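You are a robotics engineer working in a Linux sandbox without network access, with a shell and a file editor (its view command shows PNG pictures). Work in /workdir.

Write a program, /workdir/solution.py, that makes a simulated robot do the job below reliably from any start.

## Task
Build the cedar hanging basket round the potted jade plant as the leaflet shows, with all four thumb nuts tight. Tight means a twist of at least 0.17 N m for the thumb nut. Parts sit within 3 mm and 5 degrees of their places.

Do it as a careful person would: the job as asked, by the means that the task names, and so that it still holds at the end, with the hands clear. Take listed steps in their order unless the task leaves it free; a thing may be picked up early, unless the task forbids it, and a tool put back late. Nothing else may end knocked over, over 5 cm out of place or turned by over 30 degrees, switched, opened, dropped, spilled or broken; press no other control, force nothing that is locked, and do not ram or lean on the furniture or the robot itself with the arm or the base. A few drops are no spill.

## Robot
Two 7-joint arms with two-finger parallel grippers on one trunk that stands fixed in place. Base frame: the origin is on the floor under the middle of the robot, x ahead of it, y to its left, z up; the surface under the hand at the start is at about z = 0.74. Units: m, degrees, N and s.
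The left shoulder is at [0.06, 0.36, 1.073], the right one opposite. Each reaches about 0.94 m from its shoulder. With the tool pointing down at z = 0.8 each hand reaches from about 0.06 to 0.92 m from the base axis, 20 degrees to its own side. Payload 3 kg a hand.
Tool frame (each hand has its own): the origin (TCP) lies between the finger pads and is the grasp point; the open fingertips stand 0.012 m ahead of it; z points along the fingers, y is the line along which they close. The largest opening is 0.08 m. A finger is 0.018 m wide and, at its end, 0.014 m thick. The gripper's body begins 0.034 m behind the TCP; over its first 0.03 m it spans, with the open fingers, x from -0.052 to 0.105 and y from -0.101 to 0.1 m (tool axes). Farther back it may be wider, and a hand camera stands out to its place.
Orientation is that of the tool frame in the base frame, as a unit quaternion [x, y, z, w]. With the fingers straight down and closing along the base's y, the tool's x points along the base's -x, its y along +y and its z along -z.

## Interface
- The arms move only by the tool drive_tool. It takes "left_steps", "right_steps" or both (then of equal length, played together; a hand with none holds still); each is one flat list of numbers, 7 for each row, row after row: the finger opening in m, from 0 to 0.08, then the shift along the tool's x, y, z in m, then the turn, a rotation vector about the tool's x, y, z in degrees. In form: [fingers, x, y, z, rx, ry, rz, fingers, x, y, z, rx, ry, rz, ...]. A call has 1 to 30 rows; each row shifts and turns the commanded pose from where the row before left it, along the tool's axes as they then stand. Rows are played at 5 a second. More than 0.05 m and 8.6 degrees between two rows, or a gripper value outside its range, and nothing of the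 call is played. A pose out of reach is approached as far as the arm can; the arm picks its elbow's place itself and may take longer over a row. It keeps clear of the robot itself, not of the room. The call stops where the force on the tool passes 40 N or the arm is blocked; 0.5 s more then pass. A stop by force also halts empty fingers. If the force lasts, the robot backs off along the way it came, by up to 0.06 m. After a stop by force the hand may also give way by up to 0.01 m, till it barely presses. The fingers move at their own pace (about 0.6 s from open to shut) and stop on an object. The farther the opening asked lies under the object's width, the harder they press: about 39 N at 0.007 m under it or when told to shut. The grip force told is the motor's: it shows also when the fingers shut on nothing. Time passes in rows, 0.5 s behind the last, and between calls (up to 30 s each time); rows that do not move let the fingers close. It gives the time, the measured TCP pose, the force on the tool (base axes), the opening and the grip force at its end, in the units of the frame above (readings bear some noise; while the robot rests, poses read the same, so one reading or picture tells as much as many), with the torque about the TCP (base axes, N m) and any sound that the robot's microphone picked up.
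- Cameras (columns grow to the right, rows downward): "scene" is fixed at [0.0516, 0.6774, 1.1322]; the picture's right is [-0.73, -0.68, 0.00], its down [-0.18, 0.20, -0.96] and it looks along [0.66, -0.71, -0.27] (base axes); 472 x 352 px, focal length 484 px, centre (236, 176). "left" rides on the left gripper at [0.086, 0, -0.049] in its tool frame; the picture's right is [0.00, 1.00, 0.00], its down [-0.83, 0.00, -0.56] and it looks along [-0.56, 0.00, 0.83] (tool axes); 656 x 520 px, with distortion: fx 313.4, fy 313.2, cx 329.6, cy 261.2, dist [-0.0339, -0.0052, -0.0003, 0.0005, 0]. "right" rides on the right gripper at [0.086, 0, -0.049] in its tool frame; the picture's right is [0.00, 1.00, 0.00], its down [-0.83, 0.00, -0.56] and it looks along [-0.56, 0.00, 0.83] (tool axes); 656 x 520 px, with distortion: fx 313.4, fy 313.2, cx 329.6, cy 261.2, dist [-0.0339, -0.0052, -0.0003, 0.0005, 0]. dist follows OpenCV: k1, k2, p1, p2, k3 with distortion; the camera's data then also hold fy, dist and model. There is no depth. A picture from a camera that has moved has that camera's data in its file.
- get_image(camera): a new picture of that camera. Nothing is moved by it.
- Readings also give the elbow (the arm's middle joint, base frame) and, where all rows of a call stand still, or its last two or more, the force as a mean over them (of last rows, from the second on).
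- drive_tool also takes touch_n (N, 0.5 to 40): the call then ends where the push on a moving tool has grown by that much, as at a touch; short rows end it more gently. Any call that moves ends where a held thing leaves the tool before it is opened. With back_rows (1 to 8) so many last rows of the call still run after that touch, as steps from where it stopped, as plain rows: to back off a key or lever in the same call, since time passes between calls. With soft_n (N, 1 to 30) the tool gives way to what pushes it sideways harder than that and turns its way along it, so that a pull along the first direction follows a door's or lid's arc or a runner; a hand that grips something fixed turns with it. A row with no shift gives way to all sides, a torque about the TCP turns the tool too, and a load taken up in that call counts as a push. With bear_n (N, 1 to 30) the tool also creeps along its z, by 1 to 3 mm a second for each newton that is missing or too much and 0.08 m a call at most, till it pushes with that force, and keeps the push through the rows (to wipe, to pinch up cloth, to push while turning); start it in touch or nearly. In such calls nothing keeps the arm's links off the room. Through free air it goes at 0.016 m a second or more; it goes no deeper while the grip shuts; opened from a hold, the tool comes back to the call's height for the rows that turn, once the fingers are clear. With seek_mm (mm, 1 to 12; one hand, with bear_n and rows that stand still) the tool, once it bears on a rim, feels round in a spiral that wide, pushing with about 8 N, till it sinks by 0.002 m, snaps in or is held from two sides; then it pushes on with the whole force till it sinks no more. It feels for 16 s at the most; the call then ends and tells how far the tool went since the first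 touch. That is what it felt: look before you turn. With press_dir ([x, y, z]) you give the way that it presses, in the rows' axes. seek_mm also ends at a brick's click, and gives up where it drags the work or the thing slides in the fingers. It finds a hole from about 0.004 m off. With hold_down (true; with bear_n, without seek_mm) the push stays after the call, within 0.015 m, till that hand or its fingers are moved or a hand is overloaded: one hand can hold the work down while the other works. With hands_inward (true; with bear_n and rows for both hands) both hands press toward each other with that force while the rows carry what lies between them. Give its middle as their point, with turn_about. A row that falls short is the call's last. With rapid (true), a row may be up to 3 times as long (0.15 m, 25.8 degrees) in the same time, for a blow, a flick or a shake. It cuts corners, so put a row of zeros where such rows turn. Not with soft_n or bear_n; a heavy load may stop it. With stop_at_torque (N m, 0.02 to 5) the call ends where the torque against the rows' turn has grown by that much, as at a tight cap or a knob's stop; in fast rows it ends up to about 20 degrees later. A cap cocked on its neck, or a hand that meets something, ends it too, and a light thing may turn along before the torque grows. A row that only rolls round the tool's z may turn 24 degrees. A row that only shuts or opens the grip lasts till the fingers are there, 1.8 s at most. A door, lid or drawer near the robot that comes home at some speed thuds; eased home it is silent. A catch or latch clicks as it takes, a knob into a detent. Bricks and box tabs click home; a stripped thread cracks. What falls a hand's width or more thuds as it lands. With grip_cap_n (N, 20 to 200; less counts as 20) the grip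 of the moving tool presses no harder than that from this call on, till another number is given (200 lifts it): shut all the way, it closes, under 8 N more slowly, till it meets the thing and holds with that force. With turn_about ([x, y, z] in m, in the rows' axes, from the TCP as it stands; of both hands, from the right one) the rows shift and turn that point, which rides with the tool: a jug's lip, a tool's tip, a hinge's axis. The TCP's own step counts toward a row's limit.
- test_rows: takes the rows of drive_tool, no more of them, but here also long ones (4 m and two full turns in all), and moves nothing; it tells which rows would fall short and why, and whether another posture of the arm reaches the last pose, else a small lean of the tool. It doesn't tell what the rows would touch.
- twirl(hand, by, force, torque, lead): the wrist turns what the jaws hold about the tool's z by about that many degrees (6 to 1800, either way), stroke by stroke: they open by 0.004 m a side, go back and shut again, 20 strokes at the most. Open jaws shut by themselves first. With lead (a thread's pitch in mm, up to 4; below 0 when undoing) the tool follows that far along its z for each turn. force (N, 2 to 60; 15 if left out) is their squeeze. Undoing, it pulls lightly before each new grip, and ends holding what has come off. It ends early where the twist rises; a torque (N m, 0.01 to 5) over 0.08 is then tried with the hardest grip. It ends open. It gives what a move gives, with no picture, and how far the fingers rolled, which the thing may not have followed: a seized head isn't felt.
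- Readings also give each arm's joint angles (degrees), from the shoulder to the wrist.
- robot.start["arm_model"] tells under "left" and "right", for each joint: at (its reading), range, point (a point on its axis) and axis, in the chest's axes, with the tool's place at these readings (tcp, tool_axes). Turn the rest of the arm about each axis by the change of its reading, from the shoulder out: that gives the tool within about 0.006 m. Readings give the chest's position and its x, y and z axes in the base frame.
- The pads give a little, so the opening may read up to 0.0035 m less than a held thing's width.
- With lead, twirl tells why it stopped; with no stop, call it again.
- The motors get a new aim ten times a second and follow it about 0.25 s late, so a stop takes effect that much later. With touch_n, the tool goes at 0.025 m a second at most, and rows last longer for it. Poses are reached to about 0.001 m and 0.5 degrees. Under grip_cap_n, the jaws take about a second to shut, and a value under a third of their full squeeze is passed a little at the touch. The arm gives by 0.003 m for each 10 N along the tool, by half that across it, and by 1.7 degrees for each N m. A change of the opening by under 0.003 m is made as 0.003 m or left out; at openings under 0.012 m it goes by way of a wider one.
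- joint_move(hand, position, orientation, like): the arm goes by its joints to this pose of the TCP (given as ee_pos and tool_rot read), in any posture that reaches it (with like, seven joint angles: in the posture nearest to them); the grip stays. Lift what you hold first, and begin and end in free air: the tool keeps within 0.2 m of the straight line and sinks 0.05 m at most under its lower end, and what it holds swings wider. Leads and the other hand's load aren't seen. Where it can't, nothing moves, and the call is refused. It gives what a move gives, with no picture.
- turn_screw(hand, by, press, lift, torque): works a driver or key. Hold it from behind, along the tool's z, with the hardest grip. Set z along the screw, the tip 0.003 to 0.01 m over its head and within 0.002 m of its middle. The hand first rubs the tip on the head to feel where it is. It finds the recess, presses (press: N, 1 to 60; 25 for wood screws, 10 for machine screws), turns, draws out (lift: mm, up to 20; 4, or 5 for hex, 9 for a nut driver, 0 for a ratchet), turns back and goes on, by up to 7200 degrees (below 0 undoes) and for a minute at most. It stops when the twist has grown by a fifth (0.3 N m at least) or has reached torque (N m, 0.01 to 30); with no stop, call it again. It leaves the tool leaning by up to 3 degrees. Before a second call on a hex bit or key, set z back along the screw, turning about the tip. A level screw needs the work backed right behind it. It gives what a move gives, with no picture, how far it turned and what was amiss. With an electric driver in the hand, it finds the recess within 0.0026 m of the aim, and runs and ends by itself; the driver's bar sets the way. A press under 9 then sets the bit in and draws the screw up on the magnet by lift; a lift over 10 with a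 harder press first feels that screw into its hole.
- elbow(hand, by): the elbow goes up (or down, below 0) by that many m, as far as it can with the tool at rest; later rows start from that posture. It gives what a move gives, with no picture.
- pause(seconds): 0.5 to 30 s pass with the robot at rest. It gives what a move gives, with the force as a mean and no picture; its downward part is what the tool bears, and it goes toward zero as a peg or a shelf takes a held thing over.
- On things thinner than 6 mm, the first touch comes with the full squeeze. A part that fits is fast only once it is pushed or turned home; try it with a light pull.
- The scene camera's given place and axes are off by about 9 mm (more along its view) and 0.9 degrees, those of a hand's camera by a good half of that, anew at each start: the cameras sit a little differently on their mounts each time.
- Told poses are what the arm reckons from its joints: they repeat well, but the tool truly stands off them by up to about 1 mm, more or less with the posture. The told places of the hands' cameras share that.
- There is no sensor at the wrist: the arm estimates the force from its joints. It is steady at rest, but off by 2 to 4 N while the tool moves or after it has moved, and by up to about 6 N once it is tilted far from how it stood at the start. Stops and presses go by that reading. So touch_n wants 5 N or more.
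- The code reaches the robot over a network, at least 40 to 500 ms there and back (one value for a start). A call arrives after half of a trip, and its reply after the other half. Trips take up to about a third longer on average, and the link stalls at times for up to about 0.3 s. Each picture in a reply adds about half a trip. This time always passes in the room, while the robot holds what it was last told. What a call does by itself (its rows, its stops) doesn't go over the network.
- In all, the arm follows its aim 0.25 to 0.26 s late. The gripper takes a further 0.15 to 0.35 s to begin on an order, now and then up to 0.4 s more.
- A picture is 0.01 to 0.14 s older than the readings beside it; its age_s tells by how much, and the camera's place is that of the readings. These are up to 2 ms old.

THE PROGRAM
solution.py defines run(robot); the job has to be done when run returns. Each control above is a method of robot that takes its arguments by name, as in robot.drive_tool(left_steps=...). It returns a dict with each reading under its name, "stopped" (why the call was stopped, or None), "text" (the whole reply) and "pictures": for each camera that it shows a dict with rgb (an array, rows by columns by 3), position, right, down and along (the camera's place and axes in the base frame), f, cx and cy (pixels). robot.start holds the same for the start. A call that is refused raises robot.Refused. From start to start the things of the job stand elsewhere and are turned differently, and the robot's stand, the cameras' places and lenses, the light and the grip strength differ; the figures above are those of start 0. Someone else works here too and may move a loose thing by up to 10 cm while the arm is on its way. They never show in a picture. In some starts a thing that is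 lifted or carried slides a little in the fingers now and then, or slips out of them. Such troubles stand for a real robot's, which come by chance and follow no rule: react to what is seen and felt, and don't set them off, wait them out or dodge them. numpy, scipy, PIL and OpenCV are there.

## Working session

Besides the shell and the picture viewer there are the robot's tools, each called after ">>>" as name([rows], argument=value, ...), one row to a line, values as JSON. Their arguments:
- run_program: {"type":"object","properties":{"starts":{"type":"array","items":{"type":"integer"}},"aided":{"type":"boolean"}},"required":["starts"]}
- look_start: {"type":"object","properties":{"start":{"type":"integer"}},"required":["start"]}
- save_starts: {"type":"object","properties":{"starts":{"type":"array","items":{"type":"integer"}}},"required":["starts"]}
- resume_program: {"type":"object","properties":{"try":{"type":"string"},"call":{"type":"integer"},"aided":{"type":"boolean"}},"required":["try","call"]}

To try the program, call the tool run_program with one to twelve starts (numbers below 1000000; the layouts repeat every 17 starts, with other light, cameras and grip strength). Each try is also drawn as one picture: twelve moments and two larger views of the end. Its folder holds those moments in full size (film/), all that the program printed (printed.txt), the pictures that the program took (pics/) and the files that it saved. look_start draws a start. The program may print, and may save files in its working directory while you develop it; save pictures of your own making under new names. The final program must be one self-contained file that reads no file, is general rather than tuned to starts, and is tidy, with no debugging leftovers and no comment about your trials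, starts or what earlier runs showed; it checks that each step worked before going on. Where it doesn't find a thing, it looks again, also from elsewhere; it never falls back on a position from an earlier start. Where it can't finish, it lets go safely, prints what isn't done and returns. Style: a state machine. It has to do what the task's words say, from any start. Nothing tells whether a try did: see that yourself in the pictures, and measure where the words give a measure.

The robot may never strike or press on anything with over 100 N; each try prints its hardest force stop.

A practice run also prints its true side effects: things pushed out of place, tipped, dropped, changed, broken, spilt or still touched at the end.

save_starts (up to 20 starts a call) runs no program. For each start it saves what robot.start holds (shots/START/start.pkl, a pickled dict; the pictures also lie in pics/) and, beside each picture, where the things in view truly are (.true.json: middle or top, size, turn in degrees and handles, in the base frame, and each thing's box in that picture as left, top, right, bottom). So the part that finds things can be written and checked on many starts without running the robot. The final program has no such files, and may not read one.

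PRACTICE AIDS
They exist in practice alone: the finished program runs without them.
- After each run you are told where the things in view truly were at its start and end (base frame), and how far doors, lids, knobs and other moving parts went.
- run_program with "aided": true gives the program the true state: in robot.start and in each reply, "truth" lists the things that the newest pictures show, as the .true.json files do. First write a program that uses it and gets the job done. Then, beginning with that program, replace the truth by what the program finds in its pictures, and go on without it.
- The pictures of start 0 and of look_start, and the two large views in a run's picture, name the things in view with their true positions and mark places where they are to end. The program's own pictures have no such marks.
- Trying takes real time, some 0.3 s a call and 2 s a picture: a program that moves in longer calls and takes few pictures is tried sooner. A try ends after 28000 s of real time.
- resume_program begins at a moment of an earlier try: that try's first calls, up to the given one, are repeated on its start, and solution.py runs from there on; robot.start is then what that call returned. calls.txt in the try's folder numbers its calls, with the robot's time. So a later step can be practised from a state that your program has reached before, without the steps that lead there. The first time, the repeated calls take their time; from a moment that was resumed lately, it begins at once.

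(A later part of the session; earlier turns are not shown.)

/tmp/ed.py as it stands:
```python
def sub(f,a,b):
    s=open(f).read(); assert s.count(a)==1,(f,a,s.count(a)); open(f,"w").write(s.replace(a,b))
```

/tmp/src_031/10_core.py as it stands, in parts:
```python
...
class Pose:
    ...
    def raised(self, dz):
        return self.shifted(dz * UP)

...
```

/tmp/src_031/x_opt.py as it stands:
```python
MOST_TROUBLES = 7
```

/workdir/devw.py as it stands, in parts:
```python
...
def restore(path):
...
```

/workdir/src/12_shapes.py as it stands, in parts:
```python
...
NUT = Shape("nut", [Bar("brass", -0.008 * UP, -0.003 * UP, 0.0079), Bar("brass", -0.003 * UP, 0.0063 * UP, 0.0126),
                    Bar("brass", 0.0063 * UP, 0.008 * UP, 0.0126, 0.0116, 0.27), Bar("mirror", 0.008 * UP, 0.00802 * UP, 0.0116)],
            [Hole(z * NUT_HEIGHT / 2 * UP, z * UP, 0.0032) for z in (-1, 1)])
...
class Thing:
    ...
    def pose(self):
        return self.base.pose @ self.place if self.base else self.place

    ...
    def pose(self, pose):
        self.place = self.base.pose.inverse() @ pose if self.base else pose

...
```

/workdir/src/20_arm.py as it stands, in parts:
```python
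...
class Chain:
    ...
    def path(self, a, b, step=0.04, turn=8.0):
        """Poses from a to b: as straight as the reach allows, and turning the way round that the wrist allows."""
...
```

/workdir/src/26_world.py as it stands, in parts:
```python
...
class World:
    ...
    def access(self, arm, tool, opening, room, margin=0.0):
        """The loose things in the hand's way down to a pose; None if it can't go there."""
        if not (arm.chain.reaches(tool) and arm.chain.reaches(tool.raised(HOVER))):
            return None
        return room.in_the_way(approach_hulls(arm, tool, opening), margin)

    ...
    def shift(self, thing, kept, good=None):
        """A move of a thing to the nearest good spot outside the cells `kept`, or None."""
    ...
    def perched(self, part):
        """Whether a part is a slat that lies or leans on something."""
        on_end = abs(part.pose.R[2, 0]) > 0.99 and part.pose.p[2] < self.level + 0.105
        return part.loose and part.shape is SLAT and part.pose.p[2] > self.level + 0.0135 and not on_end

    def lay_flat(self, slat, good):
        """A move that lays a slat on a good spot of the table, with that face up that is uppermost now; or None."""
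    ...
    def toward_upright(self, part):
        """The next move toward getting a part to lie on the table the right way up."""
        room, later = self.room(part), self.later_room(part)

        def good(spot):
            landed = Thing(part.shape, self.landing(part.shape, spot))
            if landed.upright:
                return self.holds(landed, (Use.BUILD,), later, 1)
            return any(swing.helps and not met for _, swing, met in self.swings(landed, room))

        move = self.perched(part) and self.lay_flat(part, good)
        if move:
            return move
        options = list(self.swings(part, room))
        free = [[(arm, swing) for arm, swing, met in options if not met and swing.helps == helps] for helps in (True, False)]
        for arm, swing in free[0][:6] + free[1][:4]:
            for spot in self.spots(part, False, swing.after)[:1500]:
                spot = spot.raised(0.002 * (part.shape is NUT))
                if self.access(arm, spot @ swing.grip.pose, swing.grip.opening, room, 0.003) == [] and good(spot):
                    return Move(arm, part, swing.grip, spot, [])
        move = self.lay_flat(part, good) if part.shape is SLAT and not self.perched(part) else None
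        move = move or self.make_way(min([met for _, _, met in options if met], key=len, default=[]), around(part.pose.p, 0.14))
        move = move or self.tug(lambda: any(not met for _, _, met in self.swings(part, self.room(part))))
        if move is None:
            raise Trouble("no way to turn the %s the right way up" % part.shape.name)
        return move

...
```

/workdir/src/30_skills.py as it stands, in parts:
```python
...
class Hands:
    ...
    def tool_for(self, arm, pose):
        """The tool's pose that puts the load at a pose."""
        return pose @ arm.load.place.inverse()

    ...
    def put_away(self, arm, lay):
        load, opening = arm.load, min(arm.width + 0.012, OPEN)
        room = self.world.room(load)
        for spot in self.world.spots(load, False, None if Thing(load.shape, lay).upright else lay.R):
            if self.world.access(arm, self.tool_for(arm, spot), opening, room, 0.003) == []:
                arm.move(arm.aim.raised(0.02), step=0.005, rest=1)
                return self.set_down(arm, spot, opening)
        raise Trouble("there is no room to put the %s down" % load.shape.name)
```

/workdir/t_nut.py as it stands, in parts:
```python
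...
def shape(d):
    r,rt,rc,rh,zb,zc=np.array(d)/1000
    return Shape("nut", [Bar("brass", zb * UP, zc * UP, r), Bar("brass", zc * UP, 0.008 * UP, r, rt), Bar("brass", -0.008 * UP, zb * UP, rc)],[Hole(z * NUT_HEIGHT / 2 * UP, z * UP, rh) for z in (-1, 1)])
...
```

```bash
cd /workdir; cat src/40_job.py; cat src/20_arm.py
```

```text
# ---------------------------------------------------------------- the job

# Where each hand looks from to take stock: x, y, z, yaw and pitch of the tool.
SURVEY = {"left": [(0.48, 0.16, 1.05, 0, 25), (0.62, 0.15, 1.06, 0, 10), (0.58, 0.10, 1.03, 55, 0), (0.58, 0.10, 1.03, 0, -5),
                   (0.58, 0.10, 1.03, -70, 0), (0.60, 0.10, 1.03, -130, 10), (0.68, 0.10, 1.03, -185, 0),
                   (0.74, 0.12, 1.08, -180, 25)],
          "right": [(0.50, -0.32, 1.05, 0, 25), (0.62, -0.42, 1.08, 0, 10), (0.66, -0.52, 1.08, 50, 10),
                    (0.72, -0.25, 1.08, -55, 10), (0.58, -0.08, 1.03, -55, 0), (0.58, -0.08, 1.03, 0, -5),
                    (0.58, -0.04, 1.03, 70, 0), (0.60, -0.04, 1.03, 130, 10), (0.68, -0.04, 1.03, 185, 0),
                    (0.74, -0.32, 1.08, 170, 25)]}
NOMINAL_LEVEL = 0.74
MOST_TROUBLES = 25
MOST_SEARCHES = 5
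MOST_STEPS = 200


class State(Enum):
    SURVEY = "find the parts"
    UPRIGHT = "turn fallen parts the right way up"
    SITE = "bring the basket's floor within reach"
    SLATS = "stack the slats"
    PLANT = "set the plant in the ring"
    HANGER = "put the hanger on the rods"
    NUTS = "put the nuts on and tighten them"
    CHECK = "check the basket"
    RECOVER = "free the hands"
    STOP = "stand clear"
    DONE = "done"


class Job:
    """The state machine. Each state is a method of its name that returns the next state."""

    def __init__(self, robot):
        self.robot = robot
        self.arms = [Arm(robot, name) for name in HANDS]
        self.world = self.hands = None
        self.troubles, self.searches, self.astray = 0, 0, []

    def run(self, state=State.SURVEY):
        steps = 0
        while state is not State.DONE:
            steps += 1
            state = State.STOP if steps > MOST_STEPS else state
            try:
                state = getattr(self, state.name.lower())()
            except (Trouble, self.robot.Refused) as trouble:
                print("Trouble (%s): %s" % (state.value, trouble))
                self.troubles += 1
                if state is State.STOP or self.troubles >= MOST_TROUBLES or self.searches >= MOST_SEARCHES:
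                    state = State.DONE if state is State.STOP else State.STOP
                else:
                    state = State.UPRIGHT if isinstance(trouble, Surprise) else State.RECOVER

    def look_round(self, arm):
        """One hand's views of the table; after each trouble from slightly other places."""
        lift = max([thing.cloud[:, 2].max() - 0.99 for thing in self.world.things] + [0.0]) if self.world else 0.0
        aside = min(0.015 * self.troubles, 0.04) * heading(137.5 * self.troubles)
        poses = [arm.chain.within(Pose(aside + (x, y, z + lift), tool_axes(yaw, pitch))) for x, y, z, yaw, pitch in SURVEY[arm.name]]
        views = []
        arm.opening = OPEN
        for pose in poses:
            if self.world:
                self.hands.travel(arm, pose)
            else:
                arm.cruise(pose)
            views.append(arm.look())
        return views

    def survey(self):
        views, levels = [], []
        for arm, other in zip(self.arms, self.arms[::-1]):
            if not self.world:
                other.cruise(Pose(at_height(other.pose.p, 1.12), other.pose.R), other.parking)
                arm.go(Pose(at_height(arm.pose.p, 1.08), arm.pose.R))
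            own = self.look_round(arm)
            levels.append(self.world.level if self.world else calibrate(arm.lens, own, NOMINAL_LEVEL))
            views += own
        if None in levels:
            raise Trouble("the cameras could not be calibrated")
        finder = Finder(views, float(np.mean(levels)))
        things = finder.kit(self.world.things if self.world else [])
        missing = [shape.name for shape in KIT if lacking(shape, things)]
        self.searches = self.searches + 1 if missing else 0
        if missing:
            raise Trouble("not found: " + ", ".join(missing))
        if self.world:
            self.world.things = things
            for thing in sorted(things, key=lambda thing: thing.pose.p[2]):
                if thing.loose:
                    self.world.settle(thing)
        else:
            self.world = World(self.arms, finder.level, things, *finder.surroundings(things))
            self.hands = Hands(self.world)
        return State.UPRIGHT

    def upright(self):
        fallen = list(filter(self.world.perched, self.world.things)) or [thing for thing in self.world.things if not thing.upright]
        if not fallen:
            return State.SITE
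        self.hands.perform(self.world.toward_upright(fallen[0]))
        return State.UPRIGHT

    def site(self):
        move = self.world.toward_site()
        if move is None:
            return State.SLATS
        self.hands.perform(move)
        return State.SITE

    def build(self, shape, state, following):
        """One move toward building in all parts of a kind."""
        if not self.world.loose(shape):
            return following
        move, direct = self.world.toward(self.world.loose(shape), self.world.seat_goals(shape))
        (self.hands.build_in if direct else self.hands.perform)(move)
        return state

    def slats(self):
        return self.build(SLAT, State.SLATS, State.PLANT)

    def plant(self):
        return self.build(PLANT, State.PLANT, State.HANGER)

    def hanger(self):
        return self.build(HANGER, State.HANGER, State.NUTS)

    def nuts(self):
        world = self.world
        slack = [nut for nut in world.built(NUT) if nut not in world.tight]
        if slack:
            self.hands.tighten(slack[0])
        elif world.loose(NUT):
            move, direct = world.toward(world.loose(NUT), world.nut_goals(*world.next_rod()))
            (self.hands.start_nut if direct else self.hands.perform)(move)
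        else:
            return State.CHECK
        return State.NUTS

    def check(self):
        world = self.world
        views = [self.hands.overview(arm) for arm in self.arms]
        self.hands.locate(world.floor, views, KNOWN)
        self.astray = [part for part in world.built() if not world.stays(part, views)]
        return State.STOP

    def recover(self):
        for arm in self.arms if self.world else []:
            self.hands.free(arm)
        return State.SURVEY

    def stop(self):
        for lack in self.lacks():
            print("Not done:", lack)
        for arm in self.arms if self.world else []:
            if arm.load or arm.opening == 0:
                self.hands.free(arm)
            self.hands.park(arm)
        return State.DONE

    def lacks(self):
        if not self.world:
            return ["the parts were not found, so nothing is built"]
        counts = [(len(self.world.loose(shape)), shape.name, "not built in") for shape in SEATS]
        counts.append((KIT[NUT] - len(self.world.tight), NUT.name, "not tight"))
        counts += [(1, part.shape.name, "not seen in its place") for part in self.astray]
        return ["%d x %s %s" % count for count in counts if count[0]]


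def run(robot):
    Job(robot).run()


# ---------------------------------------------------------------- arms

class Trouble(Exception):
    """A step did not work; the state machine looks again and retries."""


class Surprise(Trouble):
    """A part lies otherwise than was thought; it has been measured, and the step is planned anew."""


Posture = namedtuple("Posture", "spare elbow bend roll wrist")
ELBOW_BACK = 0.05                     # the elbows stay out of the space behind the robot, which no camera shows


class Chain:
    """Reach and wrist range of one arm, from the model that the robot tells; the other hand rests at `neighbour`."""

    def __init__(self, model, chest, neighbour):
        self.neighbour = neighbour
        points = chest(np.array(model["point"], float))
        axes = unit(np.array(model["axis"], float)) @ chest.R.T
        tool = chest @ Pose(model["tcp"], np.array(model["tool_axes"], float).T)
        self.joints, self.tool = list(zip(points, axes, model["at"])), tool
        self.shoulder = points[1]
        self.upper = np.linalg.norm(points[3] - points[1])
        self.fore = np.linalg.norm(points[5] - points[3])
        self.kink = np.arccos(abs(axes[4] @ unit(points[5] - points[3])))
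        wrist = tool.inverse()(points[5])
        self.length, self.crank = -wrist[2], np.linalg.norm(wrist[:2])
        self.sense = np.sign(axes[6] @ tool.R[:, 2])
        self.zero = model["at"][6] + self.sense * bearing(wrist)
        self.bend_range, self.roll_range = np.array(model["range"][5:], float)

    def forward(self, angles):
        """The tool's pose at these angles of the joints, and how it changes with each of them."""
        frame, lines = Pose(np.zeros(3)), []
        for (point, axis, zero), angle in zip(self.joints, angles):
            lines.append((frame(point), frame.R @ axis))
            turn = rotation(np.radians(angle - zero) * axis)
            frame = frame @ Pose(point - turn @ point, turn)
        tool = frame @ self.tool
        return tool, np.array([np.r_[cross(axis, tool.p - point), axis] for point, axis in lines]).T

    def follow(self, angles, pose):
        """The angles for a pose that differ least from the given ones: that is how the robot picks them."""
        for _ in range(2):
            tool, rates = self.forward(angles)
            angles = angles + np.degrees(np.linalg.pinv(rates) @ tool.twist_to(pose))
        return angles

    def unwound(self, angles):
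        """Angles for the same pose of the tool, with the upper arm's roll a step nearer to zero."""
        idle = np.linalg.svd(self.forward(angles)[1])[2][-1]
        return angles - idle * np.clip(angles[2] / idle[2], -25, 25)

    def reach_to(self, wrist):
        """With the elbow up: the distance to the wrist, how far ahead the elbow is, and the forearm's direction."""
        x, y, z = wrist - self.shoulder
        out, span = math.hypot(x, y), math.hypot(x, y, z)
        dip = math.acos(min((span ** 2 + self.fore ** 2 - self.upper ** 2) / (2 * span * self.fore), 1))
        slope = math.atan2(z, out) - dip - self.kink
        return span, out - self.fore * math.cos(slope + self.kink), np.array([x, y, out * math.tan(slope)]) * math.cos(slope) / out

    def posture(self, pose):
        """Spare reach, how far ahead the elbow is, the last two joints' angles, and the wrist's frame."""
        z = pose.R[:, 2]
        flange = pose.p - self.length * z
        ahead = unit(cross(z, cross(UP, flange - self.shoulder)))
        aside, forearm = cross(z, ahead), self.reach_to(flange - self.crank * ahead)[2]
        bend = math.degrees(math.asin(forearm @ ahead))
        outward = unit(max(forearm @ ahead + 0.15, 0.2) * ahead + (forearm @ aside) * aside)     # a sideways lean swings the wrist round
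        wrist = flange - self.crank * outward
        span, elbow, forearm = self.reach_to(wrist)
        hinge = cross(z, outward) * np.sign(self.shoulder[1])
        back = unit(forearm @ hinge * hinge - forearm)
        middle = self.roll_range.mean()
        return Posture(spare=min(self.upper + self.fore - span, span - 0.2), elbow=elbow, bend=bend,
                       roll=middle + wrap(self.zero - self.sense * bearing(-outward @ pose.R) - middle),
                       wrist=Pose(wrist, np.stack([back, cross(hinge, back), hinge], 1)))

    def reaches(self, pose, spare=0.012, play=12.0):
        """Whether the arm takes a pose with ease. A wrist bent back throws the elbow out, so only a far reach may have it."""
        posture = self.posture(pose)
        least_bend = self.bend_range[0] + play if posture.elbow > 0.22 and pose.tilt < 152 else 0.0
        return (min(posture.spare, posture.elbow + ELBOW_BACK) >= spare and posture.bend >= least_bend
                and self.roll_range[0] + play <= posture.roll <= self.roll_range[1] - play
                and all(np.hypot(*(p - self.neighbour)[:2]) > 0.26 + spare for p in (pose.p, posture.wrist.p)))

    def within(self, pose, spare=0.008):
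        """The pose itself, or drawn toward the shoulder if it lies too far out."""
        inward = at_height(self.shoulder - pose.p, 0)
        for _ in range(4 * (inward @ inward > 0.25)):
            lack = spare - self.posture(pose).spare
            if lack <= 0:
                break
            pose = pose.shifted((lack + 0.001) * unit(inward))
        return pose

    def straightened(self, pose):
        """The corners by which a pose is come to and left: one with the fingers straight down if the wrist is bent back."""
        return [self.within(Pose(pose.p, tool_axes(pose.yaw + 180)), 0.015)] if self.posture(pose).bend < 0 else []

    def path(self, a, b, step=0.04, turn=8.0):
        """Poses from a to b: as straight as the reach allows, and turning the way round that the wrist allows."""
        swing = b.R @ a.R.T
        yaw = np.degrees(np.arctan2(swing[1, 0] - swing[0, 1], swing[0, 0] + swing[1, 1]))
        wanted = (wrap(bearing(b.p - self.shoulder) - bearing(a.p - self.shoulder))
                  - self.sense * (self.posture(b).roll - self.posture(a).roll))
        if a.gap(b)[1] > 20:
            yaw = wanted + wrap(yaw - wanted)
        lean = rotvec(spin("z", -yaw) @ swing)
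        angle = np.hypot(yaw, np.degrees(np.linalg.norm(lean)))
        n = int(max(1, np.ceil(np.linalg.norm(b.p - a.p) / step), np.ceil(angle / turn)))
        way = [Pose(a.p + (b.p - a.p) * t, spin("z", yaw * t) @ rotation(lean * t) @ a.R) for t in np.arange(1, n) / n]
        poses = [a]
        for pose in [self.within(pose) for pose in way] + [b]:
            last, parts = poses[-1], int(np.linalg.norm(pose.p - poses[-1].p) / (step + 0.005)) + 1
            poses += [last.nudged(last.twist_to(pose) * (i + 1) / parts) for i in range(parts)]
        return poses[1:]


class Arm:
    """One arm: its readings, its commanded pose, its gripper and its camera."""

    def __init__(self, robot, name):
        self.robot, self.name = robot, name
        self.side = 1.0 if name == "left" else -1.0
        start = robot.start
        chest = Pose(start["chest position"], np.array(start["chest axes"], float).T)
        self.parking = Pose([0.54, 0.5 * self.side, 1.14], DOWN)
        self.chain = Chain(start["arm_model"][name], chest, self.parking.p * (1, -1, 1))
        self.read(start)
        self.aim = self.pose
        self.opening = min(self.width, OPEN)
        self.lens = Lens(start["pictures"][name], self.pose)
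        self.load = None

    def read(self, reply):
        own = self.name + "_"
        self.pose = Pose(reply[own + "ee_pos"], Rotation.from_quat(reply[own + "tool_rot"]).as_matrix())
        self.force = np.array(reply[own + "contact_force"], float)
        self.torque = np.array(reply[own + "torque"], float)
        self.width = reply[own + "grip_width"]
        self.angles = np.array(reply[own + "joint angles"], float)
        self.stopped = reply["stopped"]

    def play(self, script, **options):
        """Plays a row for each pose or new opening of the fingers. Returns False if the robot stopped on the way."""
        for first in range(0, len(script), 30):
            rows, last = [], self.aim
            for entry in script[first:first + 30]:
                pose, self.opening = (entry, self.opening) if isinstance(entry, Pose) else (last, entry)
                step = last.inverse() @ pose
                shift, turn = np.round(step.p, 4), np.round(np.degrees(rotvec(step.R)), 2)
                rows += [self.opening, *shift, *turn]
                last = last @ Pose(shift, rotation(np.radians(turn)))
            self.read(self.robot.drive_tool(**{self.name + "_steps": [float(v) for v in rows]}, **options))
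            self.aim = self.pose if self.stopped else last
            if self.stopped:
                return False
        return True

    def way(self, goals, step=0.04, turn=8.0):
        """Poses straight from goal to goal, with a still one at each corner."""
        poses = []
        for last, goal in zip((self.aim,) + goals, goals):
            if last.gap(goal)[0] > 1e-4 or last.gap(goal)[1] > 0.02:
                poses += poses[-1:] + self.chain.path(last, goal, step, turn)
        return poses

    def move(self, *goals, step=0.04, turn=8.0, rest=0, **options):
        return self.play(self.way(goals, step, turn) + [goals[-1]] * rest, **options)

    def go(self, *goals, **options):
        """Moves through free air and comes to rest."""
        self.move(*goals, rest=3, **options)
        self.arrive(goals[-1])

    def arrive(self, goal):
        if self.stopped:
            raise Trouble("the %s hand was stopped: %s" % (self.name, self.stopped))
        self.aim = self.pose
        if self.pose.gap(goal)[0] > 0.012:
            raise Trouble("the %s hand fell short" % self.name)

    def unwind(self):
        """The upper arm winds up as the hand moves about, which swings the elbow out; this turns it back, unless the forearm winds up instead."""
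        for _ in range(4):
            like = self.chain.unwound(self.angles)
            if abs(self.angles[2]) < 10 or abs(like[4]) > max(60, abs(self.angles[4])):
                break
            try:
                self.read(self.robot.joint_move(hand=self.name, position=self.pose.p.tolist(), like=like.tolist(),
                                                orientation=Rotation.from_matrix(self.pose.R).as_quat().tolist()))
            except self.robot.Refused:
                break
            self.aim = self.pose

    def cruise(self, *goals):
        """Goes a long way, with stops to unwind wherever they are needed."""
        way = self.way(goals)
        while way:
            self.unwind()
            angles, count = self.angles, 0
            while count < len(way) and abs(angles[2] - self.angles[2]) < 15:
                angles, count = self.chain.follow(angles, way[count]), count + 1
            self.play(way[:count] + [way[count - 1]] * 3)
            self.arrive(way[count - 1])
            way = way[count:]

    def jaws(self, opening):
        self.play([opening] * 2)

    def look(self):
        picture = self.robot.get_image(camera=self.name)["pictures"][self.name]
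        view = View(picture, self.pose, self.width, self.lens)
        self.pose = view.tool
        return view
```

```bash
cd /workdir; cat src/x_log.py src/x_opt.py src/x_drop.py; cat t_pl.py; cat devw.py; cat lg.sh res.sh
```

```text
import pickle, time, builtins, os, copy, traceback
_LOG = open("log.txt", "w")
_CLOCK = [0.0]; _CALLS = [0]; _JOB = []; _TRUTH = [None]
def log(*a):
    _LOG.write("%7.1f " % _CLOCK[0] + " ".join(str(x) for x in a) + "\n"); _LOG.flush()
np.set_printoptions(precision=4, suppress=True, linewidth=200)
_read, _fit, _locate, _watch = Arm.read, fit, Hands.locate, Hands.watch
_COUNT = [0]
_NAMES = {"floor": "basket floor", "slat": "cedar slat", "plant": "potted jade plant", "hanger": "basket hanger", "nut": "thumb nut"}
def _look2(self):
    r = self.robot.get_image(camera=self.name)
    v = View(r["pictures"][self.name], self.pose, self.width, self.lens)
    _COUNT[0] += 1; v.number = _COUNT[0]; _TRUTH[0] = r.get("truth")
    pic = dict(r["pictures"][self.name]); pic["rgb"] = cv2.imencode(".png", pic["rgb"], [cv2.IMWRITE_PNG_COMPRESSION, 1])[1]
    l = self.lens; told = self.pose; self.pose = v.tool
    W = _JOB[0].world if _JOB else None
    world = [(t.shape.name, t.pose.p, t.pose.R) for t in W.things] if W else []
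    held = [i for i, t in enumerate(W.things) if t is self.load] if W else []
    pickle.dump(dict(hand=self.name, picture=pic, p=told.p, R=told.R, width=self.width, truth=r.get("truth"), clock=_CLOCK[0], world=world, held=held,
                     lens=(l.mount.p, l.mount.R, l.told_axes, l.balance)), open("v%03d.pkl" % _COUNT[0], "wb"))
    log("  look", _COUNT[0], self.name)
    return v
def _read2(self, reply):
    _read(self, reply); _CLOCK[0] = reply["clock"]
    extra = {k: v for k, v in reply.items() if not k.startswith(("left", "right", "chest")) and k not in ("stops so far", "text", "pictures", "truth", "clock", "stopped", "arm_model", "scene")}
    log("    .", _CALLS[0], self.name[0], self.pose.p, "yaw %.1f tilt %.1f" % (wrap(self.pose.yaw + 180), 180 - self.pose.tilt), "F", self.force, "Tz %.2f" % self.torque[2], "w", self.width, "g%.0f" % reply[self.name + "_gripper_force"],
        "q", np.round(reply[self.name + '_joint angles']).astype(int), "el %.2f" % ((np.array(reply[self.name + "_elbow"]) - self.chain.shoulder) @ heading(bearing(self.chain.posture(self.pose).wrist.p - self.chain.shoulder) + 90)), "STOP " + str(self.stopped) if self.stopped else "", extra or "",
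        {k: v for k, v in reply.items() if "short" in k} or "")
def truth_of(thing):
    T = [t for t in (_TRUTH[0] or []) if t["name"] == _NAMES[thing.shape.name]]
    if not T: return ""
    t = min(T, key=lambda t: np.linalg.norm(thing.middle - t["centre"]))
    return "ERR %s yaw %.1f tilt %.1f/%s" % (np.round(1000 * (thing.middle - t["centre"]), 1), wrap(thing.pose.yaw - t["yaw"], 180), thing.pose.tilt, t["tilt"])
_QUIET = [False]
def fit(thing, views, *a, **k):
    before = thing.pose; r = _fit(thing, views, *a, **k)
    if not _QUIET[0]:
        t = before.twist_to(thing.pose)
        log("      fit", thing.shape.name, "held" if k.get("frame") else [v.number for v in views], "%.2f/%d" % r, "by", np.round(1000 * t[:3], 1), np.round(np.degrees(t[3:]), 1), truth_of(thing))
    return r
Arm.look, Arm.read = _look2, _read2
def _traced(cls, name, show=lambda *a, **k: "", after=None):
    old = getattr(cls, name)
    def new(self, *a, **k):
        log(name.upper(), show(*a, **k)); r = old(self, *a, **k)
        if after: log("  ->", name, after(r))
        return r
    setattr(cls, name, new)
def _say(m): return "%s %s %s %s yaw %.0f -> %s yaw %.0f open %.3f" % (m.arm.name, m.grip.use.name, m.thing.shape.name, m.thing.pose.p, m.thing.pose.yaw, m.goal.p, m.goal.yaw, m.grip.opening)
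for _n in ("perform", "build_in", "start_nut"): _traced(Hands, _n, _say)
_traced(Hands, "line_up", after=lambda r: np.round(1000 * r, 2))
_traced(Hands, "tighten", lambda nut: nut.pose.p)
_traced(Hands, "put_away")
_SHAPES = {s.name: s for s in KIT}
def _dump(job, state):
    W = job.world
    if not W or any(a.load for a in job.arms): return
    pickle.dump(dict(state=state, level=W.level, free=np.packbits(W.free), fixed=W.fixed.astype(np.float32), goal=W.goal and (W.goal.p, W.goal.R), troubles=job.troubles,
                     things=[(t.shape.name, t.place.p, t.place.R, t.base is not None, t in W.tight) for t in W.things],
                     arms=[(a.pose.p, a.pose.R, a.opening, a.lens.mount.p, a.lens.mount.R, a.lens.told_axes, a.lens.balance) for a in job.arms], start=job.start),
                open("s%04d.pkl" % _CALLS[0], "wb"))
def _stated(name):
    old = getattr(Job, name)
    def new(self):
        log("STATE", name, "call", _CALLS[0]); _dump(self, name.upper()); _QUIET[0] = name == "survey"; t = time.process_time()
        try: return old(self)
        except (Trouble, self.robot.Refused) as e:
            log("TROUBLE", e, "|", " ".join("%s:%d" % (f.name, f.lineno) for f in traceback.extract_tb(e.__traceback__)[1:] if f.name != "new")); raise
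        finally:
            if name == "survey" and self.world:
                for x in self.world.things: log("      ", x.shape.name, x.pose.p, "%.0f %.0f" % (x.pose.yaw, x.pose.tilt), "built" if x.base else "")
    setattr(Job, name, new)
for _s in State:
    if _s is not State.DONE: _stated(_s.name.lower())
class _Counted:
    def __init__(self, robot): self._r = robot
    def __getattr__(self, name):
        x = getattr(self._r, name)
        if name in ("start", "Refused"): return x
        def call(*a, **k):
            _CALLS[0] += 1
            return x(*a, **k)
        return call
def restore(robot, path):
    d = pickle.load(open(path, "rb")); now = robot.start
    class R:
        start = d["start"]
    job = Job(R); job.robot = robot; job.start = d["start"]; job.troubles = d["troubles"]
    for a, (p, R_, o, mp, mR, ta, b) in zip(job.arms, d["arms"]):
        a.robot = robot; a.angles = np.array(now[a.name + "_joint angles"], float); a.aim = a.pose = Pose(p, R_); a.opening = a.width = o; a.lens.mount = Pose(mp, mR); a.lens.told_axes = ta; a.lens.balance = b
    things = [Thing(_SHAPES[n], Pose(p, R_)) for n, p, R_, _, _ in d["things"]]
    W = job.world = World(job.arms, d["level"], things, np.unpackbits(d["free"])[:GRID[..., 0].size].reshape(GRID.shape[:2]) > 0, d["fixed"].astype(float))
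    for t, x in zip(things, d["things"]):
        t.base = W.floor if x[3] else None
        if x[4]: W.tight.append(t)
    W.goal = d["goal"] and Pose(*d["goal"]); job.hands = Hands(W)
    return job, State[d["state"]]
RESUME = None; EXPERIMENT = None
def run(robot):
    robot = _Counted(robot)
    if RESUME:
        job, state = restore(robot, RESUME); _CALLS[0] = int(RESUME[-8:-4])
    else:
        job, state = Job(robot), State.SURVEY
        job.start = {k: v for k, v in robot.start.items() if k not in ("truth", "pictures")}
        job.start["pictures"] = {h: {k: v for k, v in robot.start["pictures"][h].items() if k != "rgb"} for h in HANDS}
    _JOB.append(job)
    try: EXPERIMENT(job, state) if EXPERIMENT else job.run(state)
    finally: log("END cpu %.0f" % time.process_time())
MOST_TROUBLES = 10


# development only: forces drops, skips the tightening
_RNG = []; _DUE = [None]
DROP_P = {"slat": 0.35, "nut": 0.45, "plant": 0.5, "hanger": 0.5}
_take = Hands.take
def _take2(self, move):
    if not _RNG: _RNG.append(np.random.default_rng(int(1e4 * abs(self.world.things[3].pose.p[0])) + _CALLS[0]))
    _DUE[0] = None; _take(self, move)
    if _RNG[0].random() < DROP_P[move.thing.shape.name]:
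        _DUE[0] = _CLOCK[0] + _RNG[0].uniform(1.5, 12.5)
Hands.take = _take2
_getattr = _Counted.__getattr__
def _getattr2(self, name):
    call = _getattr(self, name)
    if name != "drive_tool": return call
    def drive(**k):
        key = next(x for x in k if x.endswith("_steps")); arm = next(a for a in _JOB[0].arms if key.startswith(a.name))
        rows = np.array(k[key]).reshape(-1, 7)
        if not (_DUE[0] and arm.load): return call(**k)
        i = max(0, int((_DUE[0] - _CLOCK[0]) / 0.2))
        if i >= len(rows) or rows[:, 0].max() > 0: return call(**k)
        _DUE[0] = None; rows = rows[:i + 3]; rows[i:, 0] = arm.width + 0.006
        call(**{key: [float(v) for v in rows.ravel()]})
        r = dict(call(**{key: [0.0] * 14})); r["stopped"] = "FORCED drop"
        return r
    return drive
_Counted.__getattr__ = _getattr2
Hands.tighten = lambda self, nut: self.world.tight.append(nut)
MOST_SEARCHES = 2
from dev import *
for st in sys.argv[1:]:
    d='runs/'+st; print(st); last=None; F=None
    for f in sorted(glob.glob(d+'/v*.pkl')):
        x=pickle.load(open(f,'rb')); T=x['truth'] or []
        fl=[t for t in T if t['name']=='basket floor']; pl=[t for t in T if t['name']=='potted jade plant']
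        if fl and pl:
            F=flat_pose(*fl[0]['centre'],fl[0]['yaw']); o=F.inverse()(np.array(pl[0]['centre']))
            if np.hypot(*o[:2])<0.01 and o[2]<0.045:
                cur=np.r_[1000*o[:2],1000*np.array(fl[0]['centre'][:2]),fl[0]['yaw'],pl[0]['yaw']]
                if last is None or np.abs(cur-last).max()>0.15: print("  ",f[-7:-4],"%.0f"%x['clock'],np.round(cur,1),"base off",np.round(1000*(np.array(pl[0]['centre'])-fl[0]['centre'])[:2],1))
                last=cur
from dev import *
SH={s.name:s for s in KIT}
def restore(path):
    d=pickle.load(open(path,"rb"))
    class R: start=d["start"]
    arms=[Arm(R,h) for h in HANDS]
    for a,(p,R_,o,mp,mR,ta,b) in zip(arms,d["arms"]): a.aim=a.pose=Pose(p,R_); a.opening=a.width=o
    things=[Thing(SH[n],Pose(p,R_)) for n,p,R_,_,_ in d["things"]]
    W=World(arms,d["level"],things,np.unpackbits(d["free"])[:GRID[...,0].size].reshape(GRID.shape[:2])>0,d["fixed"].astype(float))
    for t,x in zip(things,d["things"]): t.base=W.floor if x[3] else None
    return W
#!/bin/bash
# lg.sh RUN [from-time to-time] [-v]: condensed log
d=$(ls -d runs/$1 runs/$1* 2>/dev/null | head -1); a=${2:-0}; b=${3:-99999}
if [ "$4" == "-v" ]; then awk -v a=$a -v b=$b '$1>=a && $1<=b' $d/log.txt | cut -c1-210; 
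elif [ "$4" == "-f" ]; then awk -v a=$a -v b=$b '$1>=a && $1<=b' $d/log.txt | awk '!($2=="." && $0 !~ /STOP/) && $2!="look"' | sed 's/  */ /g' | cut -c1-210;
else awk -v a=$a -v b=$b '$1>=a && $1<=b' $d/log.txt | grep -E "TROUBLE|PERFORM|BUILD_IN|START_NUT|TIGHTEN|STOP|END|STATE (survey|recover|check)|-> line" | sed 's/  */ /g' | cut -c1-230; fi
#!/bin/bash
# res.sh RUN CALL [extra files]: build for resuming
f=$(ls /workdir/runs/$1*/s$(printf %04d $2).pkl); echo "RESUME = \"$f\"" > /tmp/x_res.py; shift; shift; ./mk.sh /tmp/x_res.py "$@"; echo $f
```

```bash
cd /workdir; cp -r src /tmp/src_032pre; python3 - <<'E'
import sys; sys.path.insert(0,'/tmp')
from ed import sub
sub('src/30_skills.py', "self.world.access(arm, self.tool_for(arm, spot), opening, room, 0.003) == []", "self.world.access(arm, self.tool_for(arm, spot.raised(0.003)), opening, room, 0.003) == []")
sub('src/26_world.py', """        move = self.perched(part) and self.lay_flat(part, good)
        if move:
""", """        move = self.perched(part) and self.lay_flat(part, good) or part.shape is NUT and part.pose.tilt < 60 and self.shift(part, False)
        if move:
""")
E
cat > /tmp/t1.py <<'E'
import sys; sys.path.insert(0,'/workdir')
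from devw import *
W=restore("runs/031_start1017/s0523.pkl")
for t in W.things: print(t.shape.name,t.pose.p,round(t.pose.yaw),round(t.pose.tilt),t.loose,t.upright)
n=[t for t in W.things if not t.upright][0]
m=W.toward_upright(n); print(m.arm.name,m.grip.use,m.goal.p,m.goal.tilt,(n.pose@m.grip.pose).tilt)
E
python3 /tmp/t1.py; cat src/24_grips.py; grep -n "NUT_TILTS" src/*.py
```

```text
floor [ 0.5521 -0.1006  0.7411] -89 0 False True
plant [ 0.5532 -0.1004  0.7531] -88 0 False True
hanger [ 0.5524 -0.1006  0.8331] 91 0 False True
slat [ 0.4723 -0.1023  0.7831] 90 0 False True
slat [ 0.6328 -0.1012  0.7831] 90 0 False True
slat [ 0.553  -0.1804  0.8031] 1 0 False True
slat [ 0.4724 -0.1022  0.8231] 91 0 False True
slat [ 0.6323 -0.101   0.8231] 91 0 False True
slat [ 0.5506 -0.0213  0.8031] 1 0 False True
nut [0.5401 0.0605 0.7476] 0 0 True True
nut [0.3885 0.0006 0.7476] 0 0 True True
nut [0.4617 0.0594 0.7476] 0 0 True True
nut [ 0.4766 -0.1831  0.8512] 52 31 True False
right Use.BUILD [ 0.48   -0.27    0.7476] 0.0 141.60064833013425


# ---------------------------------------------------------------- seats and ways to take hold

HOVER = 0.06                          # the hand looks from this far above a grip
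NUT_PITCHES = (-14, -20, -26)         # at a nut the hand leans away from the hanger by one of these
NUT_WIDTH, NUT_OPENING, ROD_WIDTH = 0.0245, 0.035, 0.0055
THREAD_LENGTH = 0.006                 # a nut drops onto its rod till it stands this far above its seat


def slat_seat(layer, side):
    turn = spin("z", 90 * (layer % 2))
    return Pose(turn @ (0, side * ROD_OFFSET, RAIL_TOP + (layer + 0.5) * SLAT_SIDE), turn)


# Where the parts belong in the floor's frame, in the leaflet's order.
SEATS = {SLAT: [slat_seat(layer, side) for layer in range(3) for side in (-1, 1)],
         PLANT: [Pose(BOARD_TOP * UP)],
         HANGER: [Pose(STACK_TOP * UP)],
         NUT: [Pose(corner + (STACK_TOP + EYE_THICKNESS + NUT_HEIGHT / 2) * UP) for corner in CORNERS]}


class Use(Enum):
    BUILD = "held so that it can be built in"
    CARRY = "held so that it can be put elsewhere"
    SLIDE = "gripped and slid over the table"
    TUG = "gripped by a rod and drawn over the table"
    RAKE = "drawn nearer by the fingertips behind it"


# The tool's pose in the thing's frame, the opening on the way there, the width once shut, and a cost.
Grip = namedtuple("Grip", "use pose opening width cost")


def slat_grips():
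    for yaw, pitch, along, opening in product((0, 180), (15, 0, 30), (0, 0.03, -0.03, 0.06, -0.06, -0.08), (0.032, 0.025)):
        use = Use.BUILD if pitch == 15 and along == 0 else Use.CARRY
        pose = Pose((along - 0.004) * heading(yaw) + 0.0065 * UP, tool_axes(yaw, pitch))
        yield Grip(use, pose, opening, SLAT_SIDE, 3 * abs(along) + abs(pitch - 15) / 150 - 10 * opening)
    for yaw, pitch, along in product((90, 270), (35, -30, 45), (0, 0.03, -0.03, 0.055, -0.055, 0.08, -0.08)):
        axes = tool_axes(yaw + 180 * (pitch < 0), pitch)
        edge = np.array([along, 0, SLAT_SIDE / 2]) - SLAT_SIDE / 2 * heading(yaw)
        pose = Pose(edge + axes @ (0.0115 * np.sign(pitch), 0, -0.004), axes)
        yield Grip(Use.RAKE, pose, float(np.clip(0.16 - 2 * abs(along), 0.0, 0.06)), None, 6 * abs(along))


def nut_grip(yaw, pitch):
    use = Use.BUILD if pitch in NUT_PITCHES else Use.CARRY
    return Grip(use, Pose(0.009 * UP, tool_axes(yaw, pitch)), NUT_OPENING, NUT_WIDTH, abs(pitch) / 100)


def nut_grips():
    return [nut_grip(yaw, pitch) for yaw, pitch in product(range(0, 360, 20), NUT_PITCHES + (20, 45))]


def plant_grips():
    for yaw, pitch in product((90, 270), (0, 12)):
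        yield Grip(Use.BUILD, Pose(0.129 * UP, tool_axes(yaw, pitch)), 0.04, 0.0165, pitch / 50)


def hanger_grips():
    for yaw, pitch in product((0, 180), (0, 12, 24)):
        axes = tool_axes(yaw, pitch)
        yield Grip(Use.BUILD, Pose(0.2245 * UP - 0.009 * axes[:, 2], axes), 0.03, 0.0046, pitch / 100)
    for yaw, pitch in product(range(0, 360, 15), (50, 60)):
        yield Grip(Use.CARRY, Pose(0.195 * UP, tool_axes(yaw, pitch)), 0.06, 0.026, pitch / 100)


def bar_grips(bar):
    """Grips for sliding the basket by one of its rails or slats, given by its pose in the floor's frame."""
    for yaw, along, pitch in product((0, 180), (0, 0.03, 0.045, -0.045), (0, 15)):
        pose = bar @ Pose(along * heading(yaw) + 0.0105 * UP, tool_axes(yaw, pitch))
        yield Grip(Use.SLIDE, pose, 0.032, SLAT_SIDE, abs(along) + pitch / 100)


def fitting(shape, grips):
    """Those grips in which the hand clears the thing itself."""
    room = Room([], shape.cloud, shape.low[2])
    return [grip for grip in grips if room.clear(hand_hulls(grip.pose, grip.opening))]


GRIPS = {shape: fitting(shape, grips()) for shape, grips in
         ((SLAT, slat_grips), (NUT, nut_grips), (PLANT, plant_grips), (HANGER, hanger_grips))}


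# A part with the axes `before` is taken, and swung about the fingers' closing line till it has the axes `after`.
# A swing that does not help it upright only takes it to a better place.
Swing = namedtuple("Swing", "before grip after helps")


def make_swing(before, point, yaw, pitches, opening, width):
    """The TCP is at `point` from the part's origin, in the base's axes, and the hand's pitch goes from one value to another."""
    start, end = (tool_axes(yaw, pitch) for pitch in pitches)
    grip = Grip(Use.CARRY, Pose(before.T @ point, before.T @ start), opening, width, 0.0)
    return Swing(before, grip, end @ start.T @ before, pitches[0] != pitches[1])


def slat_swings():
    """A slat on its side is stood on end, taken by its other two faces and laid down."""
    for (start, end), yaw in product(((45, -45), (-15, 75), (30, -60)), (0, 180)):
        point = 0.085 * heading(yaw) + 0.0068 * UP
        on_side, flat = (make_swing(axes, point, yaw + 180 * (start < 0), (start, end), 0.036, SLAT_SIDE)
                         for axes in (spin("x", 90), np.eye(3)))
        yield on_side
        yield Swing(flat.after, flat.grip._replace(opening=0.045), flat.before, True)


def nut_swings():
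    """A nut on its side is swung till it falls upright; one upside down, till it falls on its side."""
    swings = []
    for tilt, turn in [(tilt, 0) for tilt in NUT_TILTS] + [(180, turn) for turn in range(0, 180, 30)]:
        pose = lying(NUT, spin("y", tilt) @ spin("z", turn), np.zeros(3), 0.0)
        point = pose(0.007 * UP * (1 if tilt < 180 else -1))
        point = at_height(point, max(point[2], 0.0168)) - pose.p
        for yaw, pitches in product((0, 180), product((45, 20, 0, -30), repeat=2)):
            swing = make_swing(pose.R, point, yaw, pitches, NUT_OPENING, NUT_WIDTH)
            rest = Pose(point, swing.after).tilt
            if rest < (26 if tilt < 180 else 110) or pitches[0] == pitches[1]:
                swings.append((not swing.helps, rest if swing.helps else abs(pitches[0]), swing))
    return [swing for *_, swing in sorted(swings, key=lambda entry: entry[:2])]


SWINGS = {SLAT: list(slat_swings()), NUT: nut_swings()}
src/12_shapes.py:198:NUT_TILTS = (67, 90)                  # a nut on its side lies at one of these
src/12_shapes.py:213:        ways += [(spin("y", 180), 0.0)] + [(spin("z", yaw) @ spin("y", tilt), 0.0) for tilt in NUT_TILTS for yaw in range(0, 360, 30)]
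src/24_grips.py:111:    for tilt, turn in [(tilt, 0) for tilt in NUT_TILTS] + [(180, turn) for turn in range(0, 180, 30)]:
src/26_world.py:223:            axes = spin("z", bearing(pose.R[:, 2])) @ spin("y", min(NUT_TILTS, key=lambda tilt: abs(tilt - pose.tilt)))
```

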